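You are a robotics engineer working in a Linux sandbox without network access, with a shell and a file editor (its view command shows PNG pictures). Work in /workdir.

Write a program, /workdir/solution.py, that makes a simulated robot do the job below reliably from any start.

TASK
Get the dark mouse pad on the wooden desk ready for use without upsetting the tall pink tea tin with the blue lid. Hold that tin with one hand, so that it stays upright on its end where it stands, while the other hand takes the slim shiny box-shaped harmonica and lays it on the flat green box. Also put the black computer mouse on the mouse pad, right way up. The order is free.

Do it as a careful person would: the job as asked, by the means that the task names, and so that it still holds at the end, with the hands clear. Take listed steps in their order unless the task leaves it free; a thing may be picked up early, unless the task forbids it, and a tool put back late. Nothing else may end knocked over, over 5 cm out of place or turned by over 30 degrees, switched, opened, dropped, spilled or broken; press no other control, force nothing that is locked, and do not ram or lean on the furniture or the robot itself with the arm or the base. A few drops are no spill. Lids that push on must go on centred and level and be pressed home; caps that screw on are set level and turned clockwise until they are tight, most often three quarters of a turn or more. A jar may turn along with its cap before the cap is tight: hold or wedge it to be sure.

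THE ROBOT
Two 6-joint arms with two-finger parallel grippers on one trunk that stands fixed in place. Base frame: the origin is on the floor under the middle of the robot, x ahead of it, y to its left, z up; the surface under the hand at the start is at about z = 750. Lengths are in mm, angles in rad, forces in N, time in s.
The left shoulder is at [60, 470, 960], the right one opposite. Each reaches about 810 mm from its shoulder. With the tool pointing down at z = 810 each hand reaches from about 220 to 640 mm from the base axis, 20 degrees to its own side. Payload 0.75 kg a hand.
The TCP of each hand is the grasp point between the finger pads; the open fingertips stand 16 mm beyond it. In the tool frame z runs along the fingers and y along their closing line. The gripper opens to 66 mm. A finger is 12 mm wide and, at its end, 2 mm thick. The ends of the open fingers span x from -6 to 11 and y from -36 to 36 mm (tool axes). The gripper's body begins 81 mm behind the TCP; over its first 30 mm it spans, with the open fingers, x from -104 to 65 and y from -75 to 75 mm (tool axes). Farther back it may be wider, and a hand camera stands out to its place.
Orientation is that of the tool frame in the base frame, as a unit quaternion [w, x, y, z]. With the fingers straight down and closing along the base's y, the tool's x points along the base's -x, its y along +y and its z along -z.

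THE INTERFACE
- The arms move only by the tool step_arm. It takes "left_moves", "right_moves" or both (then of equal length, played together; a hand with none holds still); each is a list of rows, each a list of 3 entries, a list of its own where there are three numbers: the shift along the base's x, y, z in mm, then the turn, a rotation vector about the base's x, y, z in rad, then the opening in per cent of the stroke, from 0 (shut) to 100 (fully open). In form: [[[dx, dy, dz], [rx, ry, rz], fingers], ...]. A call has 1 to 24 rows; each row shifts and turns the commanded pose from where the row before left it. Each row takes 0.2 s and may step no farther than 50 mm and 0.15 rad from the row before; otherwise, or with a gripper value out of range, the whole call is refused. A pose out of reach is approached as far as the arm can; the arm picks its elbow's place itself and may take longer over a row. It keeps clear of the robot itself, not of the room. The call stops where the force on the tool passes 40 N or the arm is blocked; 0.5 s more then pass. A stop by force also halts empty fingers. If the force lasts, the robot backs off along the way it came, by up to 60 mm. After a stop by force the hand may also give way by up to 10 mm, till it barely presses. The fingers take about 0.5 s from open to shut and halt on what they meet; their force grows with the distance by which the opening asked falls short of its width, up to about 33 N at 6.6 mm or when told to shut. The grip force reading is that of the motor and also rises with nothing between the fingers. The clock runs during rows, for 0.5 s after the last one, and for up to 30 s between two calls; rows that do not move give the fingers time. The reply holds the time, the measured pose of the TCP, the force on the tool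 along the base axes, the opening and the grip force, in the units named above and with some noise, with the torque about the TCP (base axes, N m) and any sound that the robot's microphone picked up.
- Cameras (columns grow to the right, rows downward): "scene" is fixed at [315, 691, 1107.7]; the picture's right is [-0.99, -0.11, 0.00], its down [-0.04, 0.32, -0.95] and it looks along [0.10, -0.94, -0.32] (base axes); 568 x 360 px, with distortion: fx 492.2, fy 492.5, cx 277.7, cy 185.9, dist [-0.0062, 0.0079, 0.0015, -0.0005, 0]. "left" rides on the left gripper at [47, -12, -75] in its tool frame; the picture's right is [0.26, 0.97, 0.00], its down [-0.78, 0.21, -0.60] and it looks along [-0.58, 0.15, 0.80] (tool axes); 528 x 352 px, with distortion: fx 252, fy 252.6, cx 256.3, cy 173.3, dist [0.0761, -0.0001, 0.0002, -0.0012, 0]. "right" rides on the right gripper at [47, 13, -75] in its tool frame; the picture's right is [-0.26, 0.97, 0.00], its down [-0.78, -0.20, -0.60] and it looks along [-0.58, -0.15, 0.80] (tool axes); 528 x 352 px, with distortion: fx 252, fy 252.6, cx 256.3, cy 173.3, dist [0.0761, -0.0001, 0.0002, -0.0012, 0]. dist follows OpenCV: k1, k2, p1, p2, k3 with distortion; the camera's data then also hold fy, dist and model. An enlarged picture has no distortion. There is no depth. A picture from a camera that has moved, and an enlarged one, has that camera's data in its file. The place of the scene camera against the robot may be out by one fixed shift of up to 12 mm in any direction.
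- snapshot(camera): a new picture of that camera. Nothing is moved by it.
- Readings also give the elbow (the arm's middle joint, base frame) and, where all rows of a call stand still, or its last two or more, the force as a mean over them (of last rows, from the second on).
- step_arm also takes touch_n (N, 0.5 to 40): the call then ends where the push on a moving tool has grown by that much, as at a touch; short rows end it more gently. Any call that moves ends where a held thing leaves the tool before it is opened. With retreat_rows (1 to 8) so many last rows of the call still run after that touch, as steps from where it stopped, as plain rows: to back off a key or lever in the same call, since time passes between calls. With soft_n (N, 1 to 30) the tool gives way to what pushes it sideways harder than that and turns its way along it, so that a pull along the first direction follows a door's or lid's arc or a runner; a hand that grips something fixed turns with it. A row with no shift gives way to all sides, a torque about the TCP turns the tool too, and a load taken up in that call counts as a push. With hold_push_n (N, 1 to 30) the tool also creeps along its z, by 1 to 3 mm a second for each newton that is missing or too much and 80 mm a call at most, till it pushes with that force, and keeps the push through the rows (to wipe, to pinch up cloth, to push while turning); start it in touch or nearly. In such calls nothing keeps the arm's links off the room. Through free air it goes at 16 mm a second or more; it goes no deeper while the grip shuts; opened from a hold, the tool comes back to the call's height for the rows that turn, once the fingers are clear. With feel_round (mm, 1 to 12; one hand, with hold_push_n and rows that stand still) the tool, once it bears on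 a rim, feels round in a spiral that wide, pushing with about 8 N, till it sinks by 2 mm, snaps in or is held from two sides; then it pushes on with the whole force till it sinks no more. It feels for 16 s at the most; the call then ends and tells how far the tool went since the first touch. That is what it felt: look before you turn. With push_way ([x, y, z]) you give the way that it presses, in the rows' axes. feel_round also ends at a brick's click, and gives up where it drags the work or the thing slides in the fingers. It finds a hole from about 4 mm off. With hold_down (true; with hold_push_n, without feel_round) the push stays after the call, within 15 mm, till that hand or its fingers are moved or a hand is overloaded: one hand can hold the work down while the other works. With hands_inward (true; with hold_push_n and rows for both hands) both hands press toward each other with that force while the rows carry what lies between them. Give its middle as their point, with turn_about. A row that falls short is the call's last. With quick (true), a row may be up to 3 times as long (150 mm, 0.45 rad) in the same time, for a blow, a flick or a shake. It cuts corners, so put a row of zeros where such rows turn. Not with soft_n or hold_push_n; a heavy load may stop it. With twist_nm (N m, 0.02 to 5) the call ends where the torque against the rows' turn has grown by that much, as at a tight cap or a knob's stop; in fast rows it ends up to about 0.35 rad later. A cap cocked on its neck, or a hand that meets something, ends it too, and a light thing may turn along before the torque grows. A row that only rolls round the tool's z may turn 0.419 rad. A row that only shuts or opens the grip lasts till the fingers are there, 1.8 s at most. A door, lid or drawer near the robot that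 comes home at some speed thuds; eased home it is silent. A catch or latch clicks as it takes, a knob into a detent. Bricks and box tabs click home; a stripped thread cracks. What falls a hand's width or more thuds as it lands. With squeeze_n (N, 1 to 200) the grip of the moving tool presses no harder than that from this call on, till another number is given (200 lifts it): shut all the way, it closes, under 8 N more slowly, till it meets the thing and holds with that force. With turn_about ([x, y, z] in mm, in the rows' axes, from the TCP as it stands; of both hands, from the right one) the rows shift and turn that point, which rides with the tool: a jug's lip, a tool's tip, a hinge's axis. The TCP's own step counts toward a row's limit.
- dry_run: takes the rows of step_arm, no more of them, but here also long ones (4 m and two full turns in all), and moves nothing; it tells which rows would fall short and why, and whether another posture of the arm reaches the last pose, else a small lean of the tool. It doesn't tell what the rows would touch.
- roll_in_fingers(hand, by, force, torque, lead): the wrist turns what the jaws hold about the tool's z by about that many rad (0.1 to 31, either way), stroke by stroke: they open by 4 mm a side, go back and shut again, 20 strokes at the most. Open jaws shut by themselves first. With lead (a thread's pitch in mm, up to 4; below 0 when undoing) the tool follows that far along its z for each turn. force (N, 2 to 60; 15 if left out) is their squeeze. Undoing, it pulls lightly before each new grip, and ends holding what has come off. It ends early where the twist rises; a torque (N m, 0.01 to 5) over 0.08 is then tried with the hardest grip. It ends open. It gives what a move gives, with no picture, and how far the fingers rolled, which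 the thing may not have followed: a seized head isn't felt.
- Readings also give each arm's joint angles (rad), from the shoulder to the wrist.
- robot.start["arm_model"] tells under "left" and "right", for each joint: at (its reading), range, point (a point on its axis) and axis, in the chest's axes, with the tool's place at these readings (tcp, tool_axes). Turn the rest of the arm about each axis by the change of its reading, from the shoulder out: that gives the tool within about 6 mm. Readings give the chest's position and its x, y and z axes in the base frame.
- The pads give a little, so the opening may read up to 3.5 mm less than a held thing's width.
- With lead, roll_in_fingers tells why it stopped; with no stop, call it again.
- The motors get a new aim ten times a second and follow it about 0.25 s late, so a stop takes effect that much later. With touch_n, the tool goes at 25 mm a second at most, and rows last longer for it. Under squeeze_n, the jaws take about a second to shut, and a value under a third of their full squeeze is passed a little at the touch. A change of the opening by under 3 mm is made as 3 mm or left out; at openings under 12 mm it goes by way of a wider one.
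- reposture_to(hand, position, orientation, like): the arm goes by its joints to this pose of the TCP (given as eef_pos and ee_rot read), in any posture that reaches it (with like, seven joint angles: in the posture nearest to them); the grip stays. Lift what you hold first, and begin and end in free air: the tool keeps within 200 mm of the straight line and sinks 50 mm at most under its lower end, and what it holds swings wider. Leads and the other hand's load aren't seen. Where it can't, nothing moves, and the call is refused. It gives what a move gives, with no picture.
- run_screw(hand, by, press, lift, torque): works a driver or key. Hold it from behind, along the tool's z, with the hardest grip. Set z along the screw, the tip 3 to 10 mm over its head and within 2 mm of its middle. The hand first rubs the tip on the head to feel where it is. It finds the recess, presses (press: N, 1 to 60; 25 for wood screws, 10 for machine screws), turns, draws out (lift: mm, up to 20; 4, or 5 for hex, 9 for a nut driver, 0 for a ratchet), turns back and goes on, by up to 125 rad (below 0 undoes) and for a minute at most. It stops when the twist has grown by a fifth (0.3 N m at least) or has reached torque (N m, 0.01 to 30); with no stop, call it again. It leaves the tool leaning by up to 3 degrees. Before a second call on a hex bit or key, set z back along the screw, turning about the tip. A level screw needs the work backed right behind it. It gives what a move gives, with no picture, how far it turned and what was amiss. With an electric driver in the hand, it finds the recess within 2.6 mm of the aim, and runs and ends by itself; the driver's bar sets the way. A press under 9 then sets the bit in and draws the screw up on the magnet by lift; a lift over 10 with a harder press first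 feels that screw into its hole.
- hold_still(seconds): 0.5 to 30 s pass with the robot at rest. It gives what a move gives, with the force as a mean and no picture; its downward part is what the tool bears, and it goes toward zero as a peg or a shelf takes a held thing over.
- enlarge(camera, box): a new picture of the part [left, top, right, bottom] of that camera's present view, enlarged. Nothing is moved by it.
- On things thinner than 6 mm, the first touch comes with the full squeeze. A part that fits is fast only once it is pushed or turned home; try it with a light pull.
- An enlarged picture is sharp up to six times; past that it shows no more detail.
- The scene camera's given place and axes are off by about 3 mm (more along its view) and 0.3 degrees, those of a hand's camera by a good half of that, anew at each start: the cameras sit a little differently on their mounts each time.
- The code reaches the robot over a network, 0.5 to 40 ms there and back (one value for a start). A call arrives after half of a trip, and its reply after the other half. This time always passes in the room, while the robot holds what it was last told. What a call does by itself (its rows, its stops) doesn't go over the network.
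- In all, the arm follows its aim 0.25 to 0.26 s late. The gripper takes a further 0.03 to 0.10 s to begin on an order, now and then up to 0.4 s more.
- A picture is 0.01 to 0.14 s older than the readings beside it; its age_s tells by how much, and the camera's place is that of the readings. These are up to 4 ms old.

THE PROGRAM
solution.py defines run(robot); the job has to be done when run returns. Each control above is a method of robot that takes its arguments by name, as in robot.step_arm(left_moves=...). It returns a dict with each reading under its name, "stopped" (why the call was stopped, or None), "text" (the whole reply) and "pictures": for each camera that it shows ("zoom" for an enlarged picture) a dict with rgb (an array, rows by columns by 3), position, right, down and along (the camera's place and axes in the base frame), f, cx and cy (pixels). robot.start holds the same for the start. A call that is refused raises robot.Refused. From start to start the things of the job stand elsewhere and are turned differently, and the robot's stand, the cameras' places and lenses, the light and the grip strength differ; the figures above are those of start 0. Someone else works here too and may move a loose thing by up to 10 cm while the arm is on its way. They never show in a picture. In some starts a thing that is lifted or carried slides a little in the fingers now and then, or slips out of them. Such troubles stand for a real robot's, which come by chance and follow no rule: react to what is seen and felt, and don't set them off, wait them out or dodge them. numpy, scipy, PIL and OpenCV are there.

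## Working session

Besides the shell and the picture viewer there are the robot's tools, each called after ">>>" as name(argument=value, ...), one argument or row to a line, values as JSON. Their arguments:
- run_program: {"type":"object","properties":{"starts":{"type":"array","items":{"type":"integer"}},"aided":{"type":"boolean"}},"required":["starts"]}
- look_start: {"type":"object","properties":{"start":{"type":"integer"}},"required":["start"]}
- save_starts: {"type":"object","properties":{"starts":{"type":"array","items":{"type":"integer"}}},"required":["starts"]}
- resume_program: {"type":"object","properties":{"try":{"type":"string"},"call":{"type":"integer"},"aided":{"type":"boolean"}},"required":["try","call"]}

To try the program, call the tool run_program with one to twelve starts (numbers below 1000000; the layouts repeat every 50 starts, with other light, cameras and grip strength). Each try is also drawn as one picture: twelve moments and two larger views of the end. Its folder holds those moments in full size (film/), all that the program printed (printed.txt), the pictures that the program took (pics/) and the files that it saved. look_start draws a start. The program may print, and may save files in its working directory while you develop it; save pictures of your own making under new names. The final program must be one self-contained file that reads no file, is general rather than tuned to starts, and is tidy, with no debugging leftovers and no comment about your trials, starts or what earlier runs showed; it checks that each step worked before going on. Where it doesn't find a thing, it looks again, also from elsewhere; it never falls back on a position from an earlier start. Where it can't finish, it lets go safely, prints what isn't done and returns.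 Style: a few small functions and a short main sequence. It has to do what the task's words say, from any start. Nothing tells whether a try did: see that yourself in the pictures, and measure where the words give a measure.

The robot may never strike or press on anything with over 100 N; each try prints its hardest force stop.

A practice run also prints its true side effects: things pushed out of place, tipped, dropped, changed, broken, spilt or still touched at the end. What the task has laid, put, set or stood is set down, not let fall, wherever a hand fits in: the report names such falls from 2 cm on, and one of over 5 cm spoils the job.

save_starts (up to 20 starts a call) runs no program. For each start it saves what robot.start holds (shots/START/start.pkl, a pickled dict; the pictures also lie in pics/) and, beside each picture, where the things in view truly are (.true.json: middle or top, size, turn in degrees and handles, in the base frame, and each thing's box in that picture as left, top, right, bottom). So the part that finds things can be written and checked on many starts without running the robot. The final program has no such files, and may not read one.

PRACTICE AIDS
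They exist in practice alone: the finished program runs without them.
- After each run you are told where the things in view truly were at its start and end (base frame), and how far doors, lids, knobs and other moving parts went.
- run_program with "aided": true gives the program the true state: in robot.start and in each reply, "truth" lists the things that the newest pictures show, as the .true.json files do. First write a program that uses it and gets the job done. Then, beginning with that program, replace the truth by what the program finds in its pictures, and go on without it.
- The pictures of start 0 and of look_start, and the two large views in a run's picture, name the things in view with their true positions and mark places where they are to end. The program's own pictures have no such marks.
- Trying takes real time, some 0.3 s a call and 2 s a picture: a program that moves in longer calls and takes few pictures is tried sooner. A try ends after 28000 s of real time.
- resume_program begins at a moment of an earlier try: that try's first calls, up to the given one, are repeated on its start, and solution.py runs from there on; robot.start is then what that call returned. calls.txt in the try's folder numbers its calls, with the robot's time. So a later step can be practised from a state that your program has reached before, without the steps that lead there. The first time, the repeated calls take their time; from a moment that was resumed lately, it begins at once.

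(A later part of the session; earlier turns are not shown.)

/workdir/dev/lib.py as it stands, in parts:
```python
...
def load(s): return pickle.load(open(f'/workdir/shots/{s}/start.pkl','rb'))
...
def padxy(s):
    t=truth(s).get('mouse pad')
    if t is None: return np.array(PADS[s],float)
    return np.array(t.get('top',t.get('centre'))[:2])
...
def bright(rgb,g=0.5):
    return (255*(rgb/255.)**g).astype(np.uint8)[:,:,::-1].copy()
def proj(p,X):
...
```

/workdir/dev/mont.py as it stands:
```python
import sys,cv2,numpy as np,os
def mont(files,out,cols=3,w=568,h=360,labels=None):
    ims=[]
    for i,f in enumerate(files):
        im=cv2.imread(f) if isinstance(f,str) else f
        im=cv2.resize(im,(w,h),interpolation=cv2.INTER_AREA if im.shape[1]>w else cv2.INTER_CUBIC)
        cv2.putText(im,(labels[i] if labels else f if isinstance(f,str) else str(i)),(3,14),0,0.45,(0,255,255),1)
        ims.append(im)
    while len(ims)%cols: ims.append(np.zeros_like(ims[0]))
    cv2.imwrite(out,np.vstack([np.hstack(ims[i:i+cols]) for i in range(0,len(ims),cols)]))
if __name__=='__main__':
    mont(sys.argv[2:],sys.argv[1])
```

View /workdir/dev/m1.png

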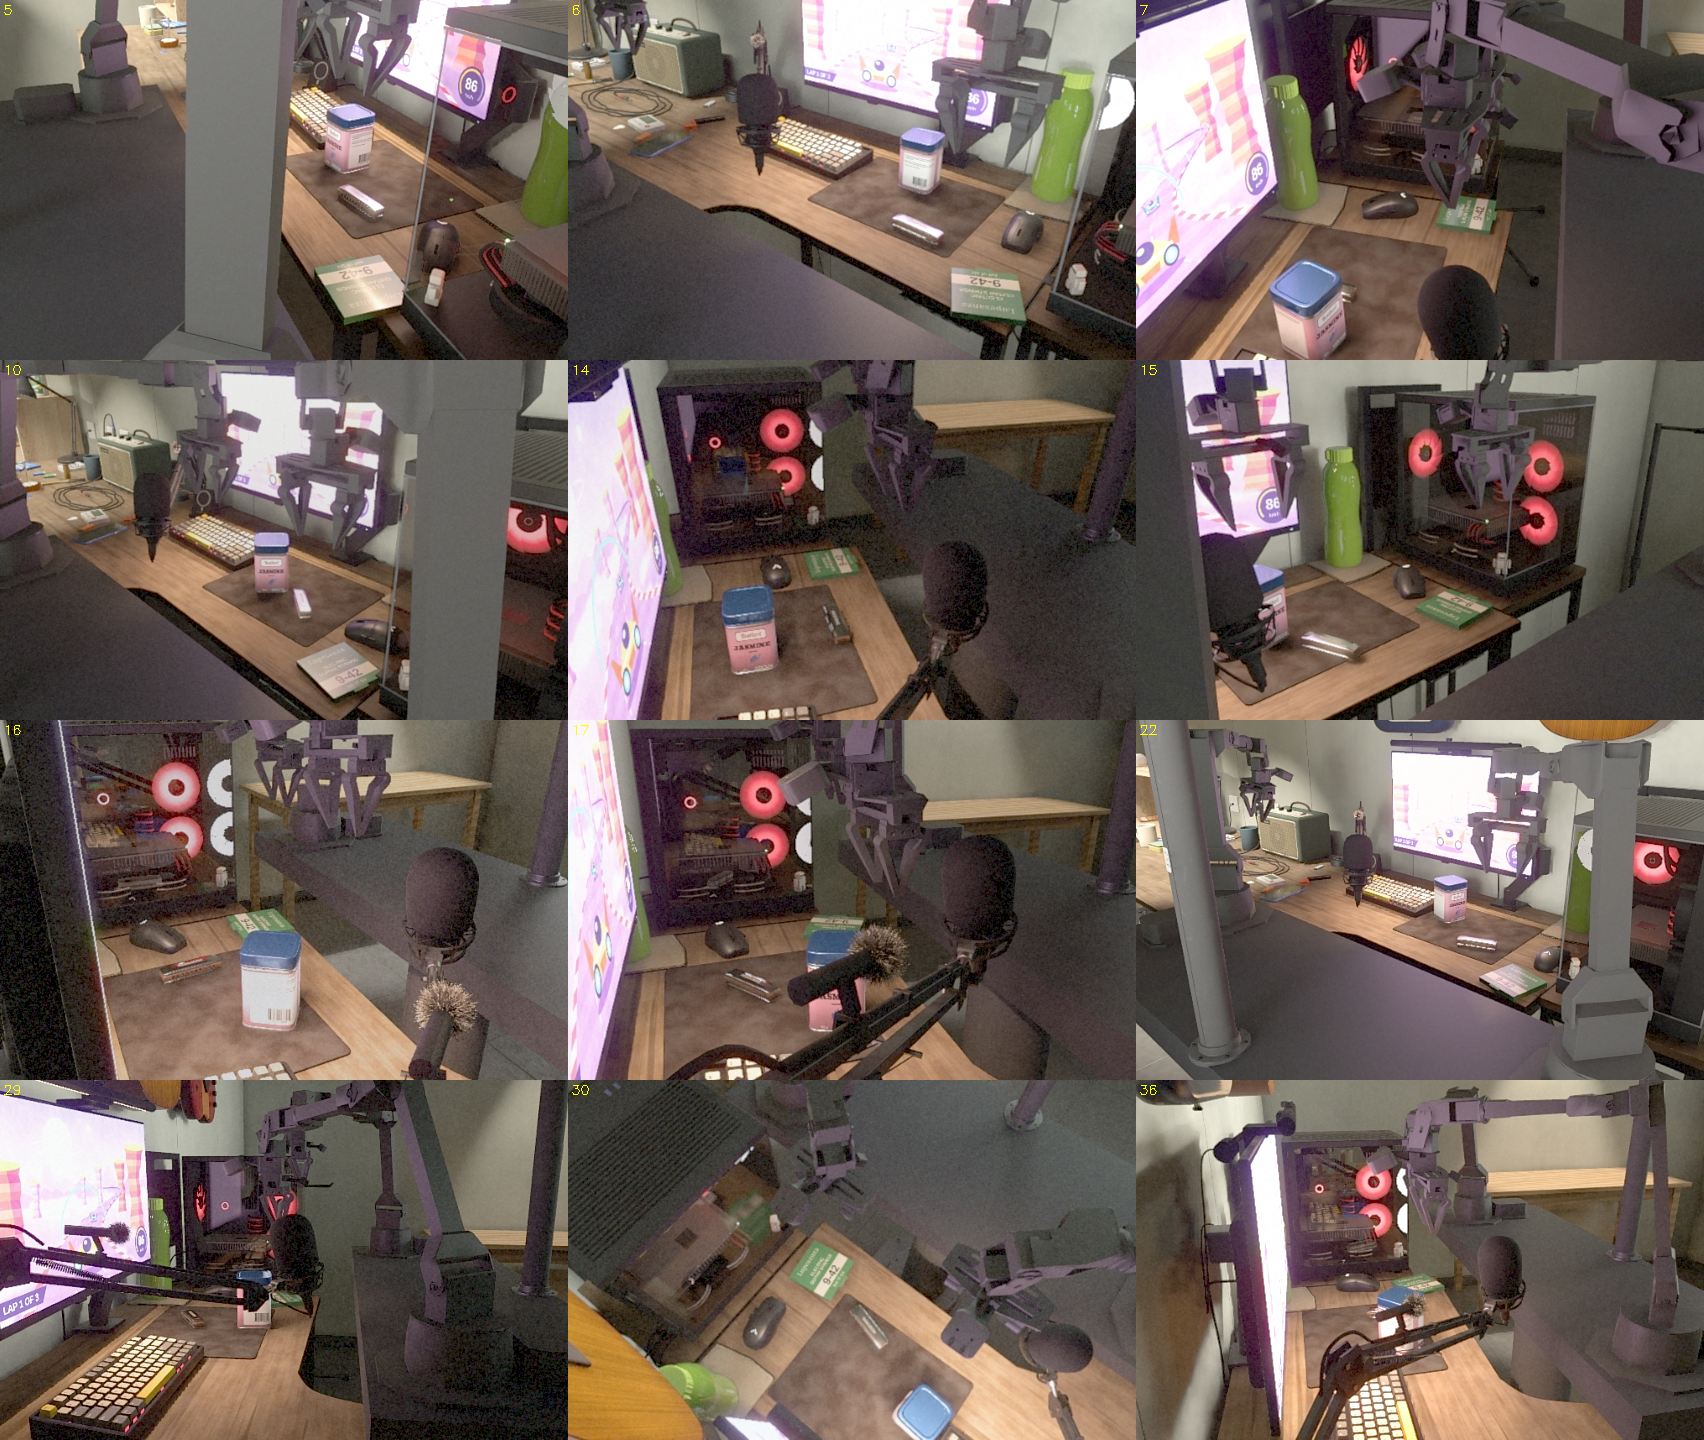

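```bash
cd /workdir/dev; cat > ov.py <<'E'
from lib import *
from mont import mont
import sys
def line3(im,p,k,a,b,col,n=12):
    P=np.linspace(a,b,n); uv,z=proj(p,P)
    for i in range(n-1):
        if z[i]>30 and z[i+1]>30 and abs(uv[i:i+2]).max()<2000:
            cv2.line(im,tuple(((uv[i]+.5)*k*16).astype(int)),tuple(((uv[i+1]+.5)*k*16).astype(int)),col,1,cv2.LINE_AA,4)
def box3(im,p,k,lo,hi,col,R=np.eye(3),o=np.zeros(3)):
    C=np.array([[(lo,hi)[(i>>j)&1][j] for j in range(3)] for i in range(8)],float)@R.T+o
    for i in range(8):
        for j in range(3):
            if not (i>>j)&1: line3(im,p,k,C[i],C[i|1<<j],col)
def env(im,p,k,o):
    o=np.r_[o,0]
    box3(im,p,k,[-135,-164,753],[135,164,753],(0,255,0),o=o)
    box3(im,p,k,[-172,-620,750],[190,-345,1150],(0,255,255),o=o)
    box3(im,p,k,[170,-170,880],[200,380,1220],(255,255,0),o=o)
    box3(im,p,k,[153,-302,750],[227,-228,1020],(0,0,255),o=o)
if __name__=='__main__':
    ims=[];ss=[int(a) for a in sys.argv[1:]]
    for s in ss:
        p=load(s)['pictures']['scene'];k=1.5
        im=cv2.resize(bright(p['rgb']),None,fx=k,fy=k,interpolation=cv2.INTER_CUBIC)
        env(im,p,k,padxy(s)); ims.append(im)
    mont(ims,'m1.png',cols=2,w=852,h=540,labels=[str(s) for s in ss])
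E
python3 ov.py 15 36 22 26 21 14
```

```text
(no output)
```

View /workdir/dev/m1.png

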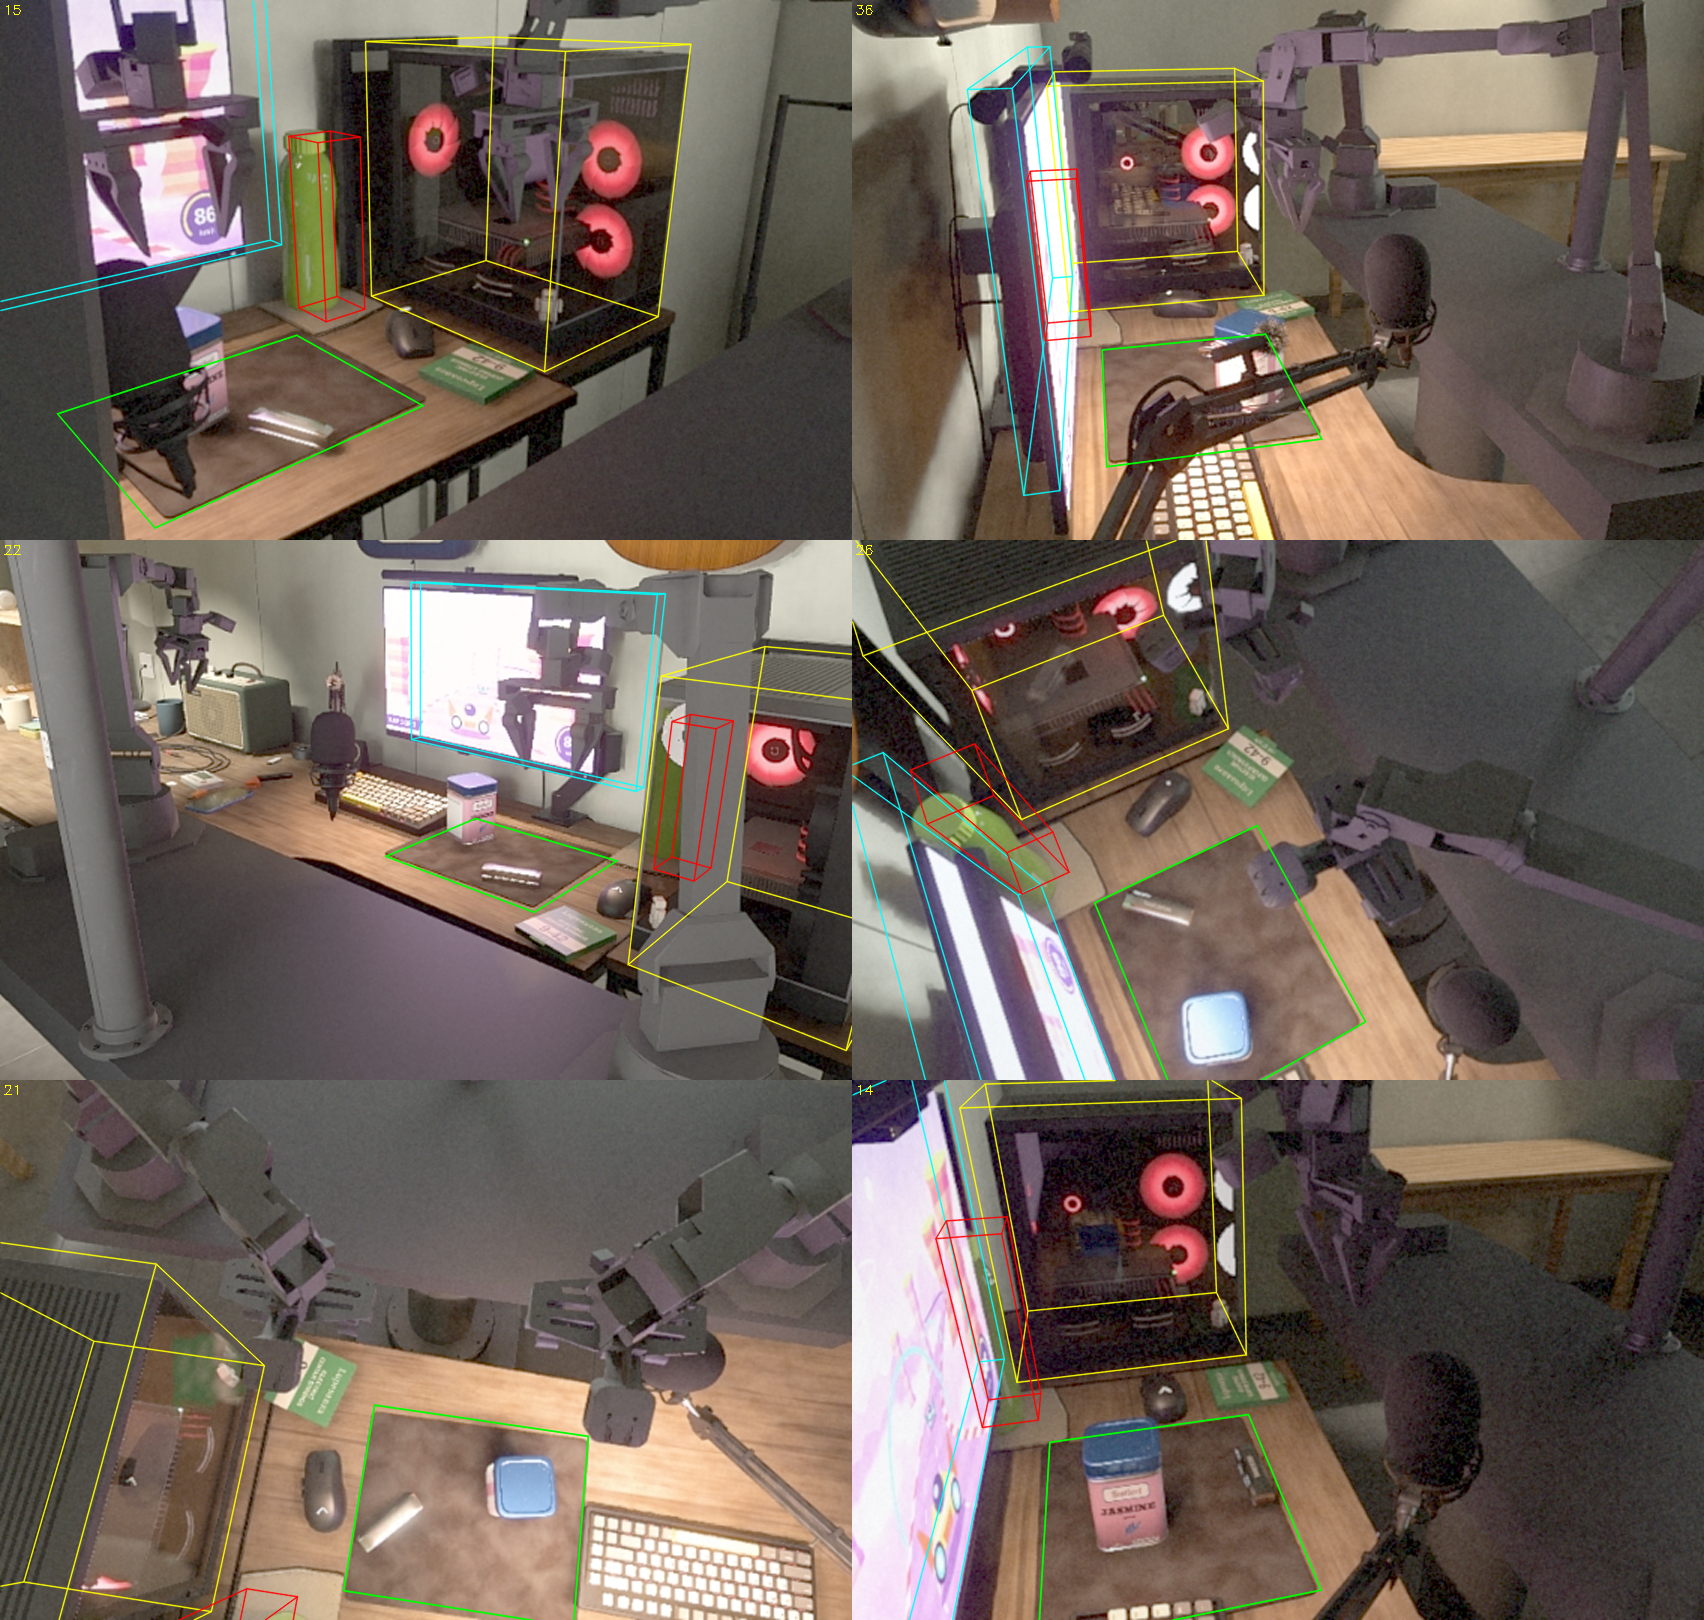

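```bash
cd /workdir/dev; cat > kin.py <<'E'
import numpy as np
from scipy.spatial.transform import Rotation as Rot
UP=np.hypot(59.55,300); KINK=np.arctan2(59.55,300); FORE=300.; HAND=199.7
R0=np.array([[0,0,1],[0,1,0],[-1,0,0.]])
SH={'left':np.array([60,470,960.]),'right':np.array([60,-470,960.])}
SG={'left':np.array([-1,1,1,-1,1,-1.]),'right':np.ones(6)}
def rot(ax,a):
    a=np.asarray(a,float); c,s=np.cos(a),np.sin(a); R=np.zeros(a.shape+(3,3)); i,j=(ax+1)%3,(ax+2)%3
    R[...,ax,ax]=1;R[...,i,i]=c;R[...,j,j]=c;R[...,j,i]=s;R[...,i,j]=-s
    return R
def joints(r,h): return np.delete(r[h+'_joint angles'],2)*SG[h]
def frames(h,q):
    A=rot(2,q[...,0])@rot(1,q[...,1]); E=SH[h]+A@[59.55,0,300]
    B=A@rot(1,q[...,2]-np.pi/2); W=E+B@[FORE,0,0]
    C=B@rot(0,q[...,3]); D=C@rot(1,q[...,4]); T=D@rot(0,q[...,5])@R0
    return (A,SH[h]),(B,E),(C,W),(D,W),(T,W+HAND*T[...,2])
def pose(r,h):
    return Rot.from_quat(r[h+'_ee_rot'],scalar_first=True).as_matrix(),np.array(r[h+'_eef_pos'])
E
cat > ov2.py <<'E'
from ov import *
from kin import *
def arm(im,p,k,r,h,dq=0):
    F=frames(h,joints(r,h)+dq)
    box3(im,p,k,[-20,-30,-20],[20,30,320],(0,255,0),*F[0])
    box3(im,p,k,[20,-50,275],[85,50,325],(0,255,0),*F[0])
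    box3(im,p,k,[-20,-50,-20],[60,50,20],(0,255,255),*F[1])
    box3(im,p,k,[60,-20,-20],[200,20,20],(0,255,255),*F[1])
    box3(im,p,k,[-100,-30,-25],[20,30,25],(255,255,0),*F[2])
    box3(im,p,k,[-15,-25,-20],[70,25,50],(255,0,255),*F[3])
    box3(im,p,k,[-30,-52,-100],[30,52,-75],(0,0,255),*F[4])
    box3(im,p,k,[-104,-21,-125],[-60,21,-81],(0,0,255),*F[4])
    box3(im,p,k,[-6,-36,0],[11,36,16],(0,0,255),*F[4])
if __name__=='__main__':
    ims=[];ss=[int(a) for a in sys.argv[1:]]
    for s in ss:
        d=load(s);p=d['pictures']['scene'];k=1.5
        for h in SH:
            T,P=frames(h,joints(d,h))[4]; R,X=pose(d,h); print(np.round(P-X,1),np.round(Rot.from_matrix(T@R.T).as_rotvec(),4))
        im=cv2.resize(bright(p['rgb']),None,fx=k,fy=k,interpolation=cv2.INTER_CUBIC)
        for h in SH: arm(im,p,k,d,h)
        ims.append(im)
    mont(ims,'m1.png',cols=2,w=852,h=540,labels=[str(s) for s in ss])
E
python3 ov2.py 36 22 21 29
```

```text
[ 0.2  0.2 -0.4] [ 0.0018  0.0014 -0.0001]
[ 0.3 -0.   0. ] [ 0.0009  0.0009 -0.001 ]
[0.1 0.4 0.1] [ 0.0013  0.0006 -0.0022]
[-0.3  0.3 -0.1] [0.0005 0.001  0.002 ]
[0.1 0.5 0.4] [0.0003 0.0014 0.0009]
[ 0.1 -0.4 -0.2] [-0.0021  0.0016 -0.0008]
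[-0.6 -0.2 -0.3] [ 0.0004  0.0022 -0.002 ]
[0.2 0.6 0.1] [ 0.0007 -0.      0.002 ]
```

View /workdir/dev/m1.png

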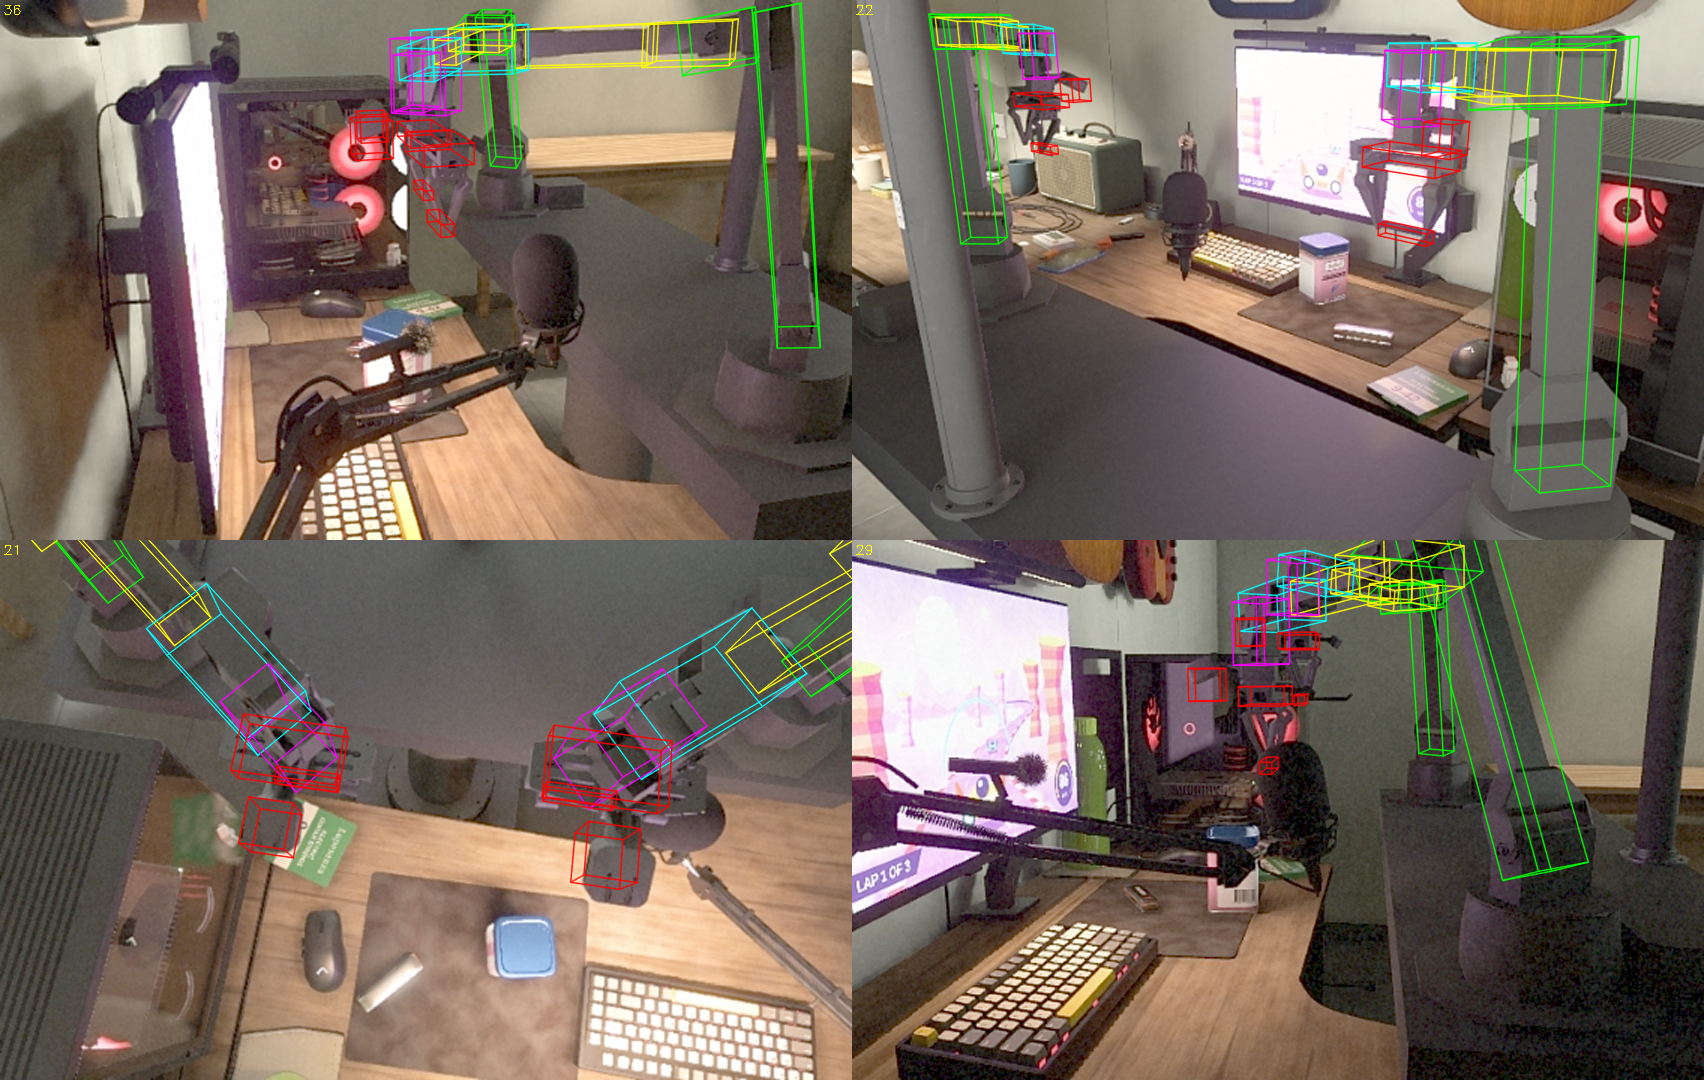

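```bash
cd /workdir; cat > solution.py <<'E'
import numpy as np, pickle, sys
sys.path.insert(0,'/workdir/dev')
from lib import proj
def run(robot):
    s=robot.start; log=[s]
    p=s['pictures']['scene']
    def zoom(X,half):
        uv,z=proj(p,np.array(X,float)); h=half*p['f']/z[0]; w=h*568/360
        u,v=uv[0]; u=np.clip(u,w,568-w); v=np.clip(v,h,360-h)
        try: log.append(robot.enlarge(camera='scene',box=[int(u-w),int(v-h),int(u+w),int(v+h)]))
        except robot.Refused as e: print(e)
    zoom(np.array(s['right_eef_pos'])+[0,0,90],130)
    T={t['name']:t for t in s['truth']['things']} if isinstance(s['truth'],dict) else {t['name']:t for t in s['truth']}
    for n in ['wireless mouse','harmonica','tea tin']: zoom(T[n]['centre'],70 if n=='tea tin' else 50)
    pickle.dump(log,open('log.pkl','wb'))
E
```

```text
(no output)
```

>>> run_program(
  starts=[21,6,16,7],
  aided=true,
)

```text
start 21: the program ran to its end; ended at 0 s after 4 calls; force stops 0; side effects: none; picture: runs/004_start21/film.png
truly, at the start (base frame, mm): tea tin middle [457.0, 146.0, 809.0], turned -170.0 degrees; harmonica middle [529.0, -22.0, 763.0], turned -43.0 degrees; green string box middle [344.0, -175.0, 755.0], turned -16.0 degrees; wireless mouse middle [500.0, -124.0, 769.0], turned 103.0 degrees; mouse pad top [505.0, 91.0, 753.0], turned -90.0 degrees; foam windscreen middle [294.0, 292.0, 981.0], turned 136.0 degrees; microphone middle [287.0, 287.0, 949.0], turned to -0.0 degrees (shut -25.0, open 25.0); microphone mute button middle [257.0, 275.0, 925.0], slid to -0.0 (shut 0.0, open 2.0); computer glass door middle [492.0, -257.0, 958.0], turned to 0.0 degrees (shut 0.0, open 42.0); microphone plug middle [269.0, 273.0, 866.0], turned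 -90.0 degrees; toy robot middle [363.0, -281.0, 820.0], turned -140.0 degrees; microphone cable middle [295.0, 296.0, 868.0]; green string box flap middle [344.0, -176.0, 761.0], turned to -0.0 degrees (shut 0.0, open 150.0); lid middle [457.0, 146.0, 860.0], turned -170.0 degrees; boom head middle [339.0, 347.0, 903.0], turned to -0.0 degrees (shut -45.0, open 12.0); second mouse button middle [467.0, -115.0, 773.0], slid to -0.0 (shut 0.0, open 1.0)
truly, at the end (base frame, mm): tea tin middle [457.0, 146.0, 809.0], turned -170.0 degrees; harmonica middle [529.0, -22.0, 763.0], turned -43.0 degrees; green string box middle [344.0, -175.0, 755.0], turned -16.0 degrees; wireless mouse middle [500.0, -124.0, 769.0], turned 103.0 degrees; mouse pad top [505.0, 91.0, 753.0], turned -90.0 degrees; foam windscreen middle [294.0, 292.0, 981.0], turned 136.0 degrees; microphone middle [287.0, 287.0, 949.0], turned to -0.0 degrees (shut -25.0, open 25.0); microphone mute button middle [257.0, 275.0, 925.0], slid to -0.0 (shut 0.0, open 2.0); computer glass door middle [492.0, -257.0, 958.0], turned to 0.0 degrees (shut 0.0, open 42.0); microphone plug middle [269.0, 273.0, 866.0], turned -90.0 degrees; toy robot middle [363.0, -281.0, 820.0], turned -140.0 degrees; microphone cable middle [295.0, 296.0, 868.0]; green string box flap middle [344.0, -176.0, 761.0], turned to -0.0 degrees (shut 0.0, open 150.0); lid middle [457.0, 146.0, 860.0], turned -170.0 degrees; boom head middle [339.0, 347.0, 903.0], turned to -0.0 degrees (shut -45.0, open 12.0); second mouse button middle [467.0, -115.0, 773.0], slid to -0.0 (shut 0.0, open 1.0)
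truly, parts that move: microphone turns from -25 (shut) to 25 (open) degrees: -0 at the start, -0 to -0 on the way, -0 at the end; microphone mute button slides from 0 (shut) to 2 (open) mm: -0 at the start, -0 to -0 on the way, -0 at the end; computer glass door turns from 0 (shut) to 42 (open) degrees: 0 at the start, 0 to 0 on the way, 0 at the end; green string box flap turns from 0 (shut) to 150 (open) degrees: -0 at the start, -0 to -0 on the way, -0 at the end; boom head turns from -45 (shut) to 12 (open) degrees: -0 at the start, -0 to -0 on the way, -0 at the end; second mouse button slides from 0 (shut) to 1 (open) mm: -0 at the start, -0 to -0 on the way, -0 at the end

start 6: the program ran to its end; ended at 0 s after 4 calls; force stops 0; side effects: none; picture: runs/004_start6/film.png
truly, at the start (base frame, mm): tea tin middle [622.0, 103.0, 809.0], turned -175.0 degrees; harmonica middle [455.0, 4.0, 763.0], turned 88.0 degrees; green string box middle [373.0, -170.0, 755.0], turned 119.0 degrees; wireless mouse middle [575.0, -150.0, 769.0], turned 95.0 degrees; mouse pad top [555.0, 91.0, 753.0], turned -90.0 degrees; computer glass door middle [542.0, -257.0, 958.0], turned to 0.0 degrees (shut 0.0, open 42.0); toy robot middle [413.0, -281.0, 820.0], turned -140.0 degrees; green string box flap middle [374.0, -170.0, 761.0], turned to -0.0 degrees (shut 0.0, open 150.0); mobile phone middle [386.0, 730.0, 754.0], turned -78.0 degrees; orange usb stick middle [374.0, 805.0, 754.0], turned -71.0 degrees; furry clip microphone middle [567.0, 530.0, 1009.0], turned -90.0 degrees; tuner power button middle [413.0, 836.0, 768.0], slid to -0.0 (shut 0.0, open 2.0); boom upper arm middle [518.0, 480.0, 965.0], turned to 0.0 degrees (shut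 -12.0, open 45.0); boom upper link middle [533.0, 496.0, 945.0], turned to 0.0 degrees (shut -12.0, open 45.0); string winder head middle [495.0, 764.0, 757.0], turned to 0.0 degrees (shut 0.0, open 360.0); boom elbow middle [633.0, 605.0, 1004.0], turned to -0.0 degrees (shut -35.0, open 15.0)
truly, at the end (base frame, mm): tea tin middle [622.0, 103.0, 809.0], turned -175.0 degrees; harmonica middle [455.0, 4.0, 763.0], turned 88.0 degrees; green string box middle [373.0, -170.0, 755.0], turned 119.0 degrees; wireless mouse middle [575.0, -150.0, 769.0], turned 95.0 degrees; mouse pad top [555.0, 91.0, 753.0], turned -90.0 degrees; computer glass door middle [542.0, -257.0, 958.0], turned to 0.0 degrees (shut 0.0, open 42.0); toy robot middle [413.0, -281.0, 820.0], turned -140.0 degrees; green string box flap middle [374.0, -170.0, 761.0], turned to -0.0 degrees (shut 0.0, open 150.0); mobile phone middle [386.0, 730.0, 754.0], turned -78.0 degrees; orange usb stick middle [374.0, 805.0, 754.0], turned -71.0 degrees; furry clip microphone middle [567.0, 530.0, 1009.0], turned -90.0 degrees; tuner power button middle [413.0, 836.0, 768.0], slid to -0.0 (shut 0.0, open 2.0); boom upper arm middle [518.0, 480.0, 965.0], turned to 0.0 degrees (shut -12.0, open 45.0); boom upper link middle [533.0, 496.0, 945.0], turned to 0.0 degrees (shut -12.0, open 45.0); string winder head middle [495.0, 764.0, 757.0], turned to 0.0 degrees (shut 0.0, open 360.0); boom elbow middle [633.0, 605.0, 1004.0], turned to -0.0 degrees (shut -35.0, open 15.0)
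truly, parts that move: computer glass door turns from 0 (shut) to 42 (open) degrees: 0 at the start, 0 to 0 on the way, 0 at the end; green string box flap turns from 0 (shut) to 150 (open) degrees: -0 at the start, -0 to -0 on the way, -0 at the end; tuner power button slides from 0 (shut) to 2 (open) mm: -0 at the start, -0 to -0 on the way, -0 at the end; boom upper arm turns from -12 (shut) to 45 (open) degrees: 0 at the start, 0 to 0 on the way, 0 at the end; boom upper link turns from -12 (shut) to 45 (open) degrees: 0 at the start, 0 to 0 on the way, 0 at the end; string winder head turns from 0 (shut) to 360 (open) degrees: 0 at the start, 0 to 0 on the way, 0 at the end; boom elbow turns from -35 (shut) to 15 (open) degrees: -0 at the start, -0 to -0 on the way, -0 at the end

start 16: the program ran to its end; ended at 0 s after 4 calls; force stops 0; side effects: none; picture: runs/004_start16/film.png
truly, at the start (base frame, mm): tea tin middle [430.0, 84.0, 809.0], turned 55.0 degrees; harmonica middle [505.0, -75.0, 763.0], turned -175.0 degrees; green string box middle [331.0, -198.0, 755.0], turned 88.0 degrees; wireless mouse middle [532.0, -219.0, 769.0], turned 35.0 degrees; mouse pad top [505.0, 41.0, 753.0], turned -90.0 degrees; foam windscreen middle [294.0, 242.0, 981.0], turned 136.0 degrees; microphone middle [287.0, 237.0, 949.0], turned to -0.0 degrees (shut -25.0, open 25.0); lid middle [430.0, 84.0, 860.0], turned 55.0 degrees; boom head middle [339.0, 297.0, 903.0], turned to -0.0 degrees (shut -45.0, open 12.0); computer glass door middle [492.0, -307.0, 958.0], turned to 0.0 degrees (shut 0.0, open 42.0); toy robot middle [363.0, -331.0, 820.0], turned -140.0 degrees; green string box flap middle [332.0, -198.0, 761.0], turned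 to -0.0 degrees (shut 0.0, open 150.0); forward arrow key middle [484.0, 217.0, 778.0], slid to -0.0 (shut 0.0, open 4.0); down arrow key middle [484.0, 237.0, 778.0], slid to -0.0 (shut 0.0, open 4.0); end key middle [503.0, 217.0, 780.0], slid to -0.0 (shut 0.0, open 4.0); main mouse button middle [502.0, -202.0, 774.0], slid to -0.0 (shut 0.0, open 1.0)
truly, at the end (base frame, mm): tea tin middle [430.0, 84.0, 809.0], turned 55.0 degrees; harmonica middle [505.0, -75.0, 763.0], turned -175.0 degrees; green string box middle [331.0, -198.0, 755.0], turned 88.0 degrees; wireless mouse middle [532.0, -219.0, 769.0], turned 35.0 degrees; mouse pad top [505.0, 41.0, 753.0], turned -90.0 degrees; foam windscreen middle [294.0, 242.0, 981.0], turned 136.0 degrees; microphone middle [287.0, 237.0, 949.0], turned to -0.0 degrees (shut -25.0, open 25.0); lid middle [430.0, 84.0, 860.0], turned 55.0 degrees; boom head middle [339.0, 297.0, 903.0], turned to -0.0 degrees (shut -45.0, open 12.0); computer glass door middle [492.0, -307.0, 958.0], turned to 0.0 degrees (shut 0.0, open 42.0); toy robot middle [363.0, -331.0, 820.0], turned -140.0 degrees; green string box flap middle [332.0, -198.0, 761.0], turned to -0.0 degrees (shut 0.0, open 150.0); forward arrow key middle [484.0, 217.0, 778.0], slid to -0.0 (shut 0.0, open 4.0); down arrow key middle [484.0, 237.0, 778.0], slid to -0.0 (shut 0.0, open 4.0); end key middle [503.0, 217.0, 780.0], slid to -0.0 (shut 0.0, open 4.0); main mouse button middle [502.0, -202.0, 774.0], slid to -0.0 (shut 0.0, open 1.0)
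truly, parts that move: microphone turns from -25 (shut) to 25 (open) degrees: -0 at the start, -0 to -0 on the way, -0 at the end; boom head turns from -45 (shut) to 12 (open) degrees: -0 at the start, -0 to -0 on the way, -0 at the end; computer glass door turns from 0 (shut) to 42 (open) degrees: 0 at the start, 0 to 0 on the way, 0 at the end; green string box flap turns from 0 (shut) to 150 (open) degrees: -0 at the start, -0 to -0 on the way, -0 at the end; forward arrow key slides from 0 (shut) to 4 (open) mm: -0 at the start, -0 to -0 on the way, -0 at the end; down arrow key slides from 0 (shut) to 4 (open) mm: -0 at the start, -0 to -0 on the way, -0 at the end; end key slides from 0 (shut) to 4 (open) mm: -0 at the start, -0 to -0 on the way, -0 at the end; main mouse button slides from 0 (shut) to 1 (open) mm: -0 at the start, -0 to -0 on the way, -0 at the end

start 7: the program ran to its end; ended at 0 s after 4 calls; force stops 0; side effects: none; picture: runs/004_start7/film.png
truly, at the start (base frame, mm): tea tin middle [520.0, 188.0, 809.0], turned -107.0 degrees; harmonica middle [544.0, 92.0, 763.0], turned -2.0 degrees; green string box middle [358.0, -186.0, 755.0], turned -89.0 degrees; wireless mouse middle [514.0, -162.0, 769.0], turned -66.0 degrees; mouse pad top [505.0, 91.0, 753.0], turned -90.0 degrees; foam windscreen middle [294.0, 292.0, 981.0], turned 136.0 degrees; microphone middle [287.0, 287.0, 949.0], turned to -0.0 degrees (shut -25.0, open 25.0); microphone mute button middle [257.0, 275.0, 925.0], slid to -0.0 (shut 0.0, open 2.0); computer glass door middle [493.0, -257.0, 958.0], turned to -0.0 degrees (shut 0.0, open 42.0); microphone plug middle [269.0, 273.0, 866.0], turned -90.0 degrees; toy robot middle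 [363.0, -281.0, 820.0], turned -140.0 degrees; green string box flap middle [357.0, -186.0, 761.0], turned to -0.0 degrees (shut 0.0, open 150.0); boom head middle [339.0, 347.0, 903.0], turned to -0.0 degrees (shut -45.0, open 12.0); lid middle [520.0, 188.0, 860.0], turned -107.0 degrees; mouse back button middle [501.0, -136.0, 769.0], slid to -0.0 (shut 0.0, open 1.0); mouse forward button middle [515.0, -129.0, 769.0], slid to -0.0 (shut 0.0, open 1.0)
truly, at the end (base frame, mm): tea tin middle [520.0, 188.0, 809.0], turned -107.0 degrees; harmonica middle [544.0, 92.0, 763.0], turned -2.0 degrees; green string box middle [358.0, -186.0, 755.0], turned -89.0 degrees; wireless mouse middle [514.0, -162.0, 769.0], turned -66.0 degrees; mouse pad top [505.0, 91.0, 753.0], turned -90.0 degrees; foam windscreen middle [294.0, 292.0, 981.0], turned 136.0 degrees; microphone middle [287.0, 287.0, 949.0], turned to -0.0 degrees (shut -25.0, open 25.0); microphone mute button middle [257.0, 275.0, 925.0], slid to -0.0 (shut 0.0, open 2.0); computer glass door middle [493.0, -257.0, 958.0], turned to -0.0 degrees (shut 0.0, open 42.0); microphone plug middle [269.0, 273.0, 866.0], turned -90.0 degrees; toy robot middle [363.0, -281.0, 820.0], turned -140.0 degrees; green string box flap middle [357.0, -186.0, 761.0], turned to -0.0 degrees (shut 0.0, open 150.0); boom head middle [339.0, 347.0, 903.0], turned to -0.0 degrees (shut -45.0, open 12.0); lid middle [520.0, 188.0, 860.0], turned -107.0 degrees; mouse back button middle [501.0, -136.0, 769.0], slid to -0.0 (shut 0.0, open 1.0); mouse forward button middle [515.0, -129.0, 769.0], slid to -0.0 (shut 0.0, open 1.0)
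truly, parts that move: microphone turns from -25 (shut) to 25 (open) degrees: -0 at the start, -0 to -0 on the way, -0 at the end; microphone mute button slides from 0 (shut) to 2 (open) mm: -0 at the start, -0 to -0 on the way, -0 at the end; computer glass door turns from 0 (shut) to 42 (open) degrees: -0 at the start, -0 to -0 on the way, -0 at the end; green string box flap turns from 0 (shut) to 150 (open) degrees: -0 at the start, -0 to -0 on the way, -0 at the end; boom head turns from -45 (shut) to 12 (open) degrees: -0 at the start, -0 to -0 on the way, -0 at the end; mouse back button slides from 0 (shut) to 1 (open) mm: -0 at the start, -0 to -0 on the way, -0 at the end; mouse forward button slides from 0 (shut) to 1 (open) mm: -0 at the start, -0 to -0 on the way, -0 at the end
```

```bash
cd /workdir/dev; python3 -c "
from ov2 import *
ims=[]
for s in [21,6,16,7]:
    L=pickle.load(open(f'../runs/004_start{s}/log.pkl','rb'))
    for i,r in enumerate(L[1:]):
        p=r['pictures']['zoom']; im=bright(p['rgb'],0.55)
        if i==0: arm(im,p,1,L[0],'right')
        ims.append(im)
mont(ims,'m1.png',cols=4,w=480,h=304,labels=['']*16)
print(type(L[0]['truth']))
"
```

```text
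<class 'list'>
```

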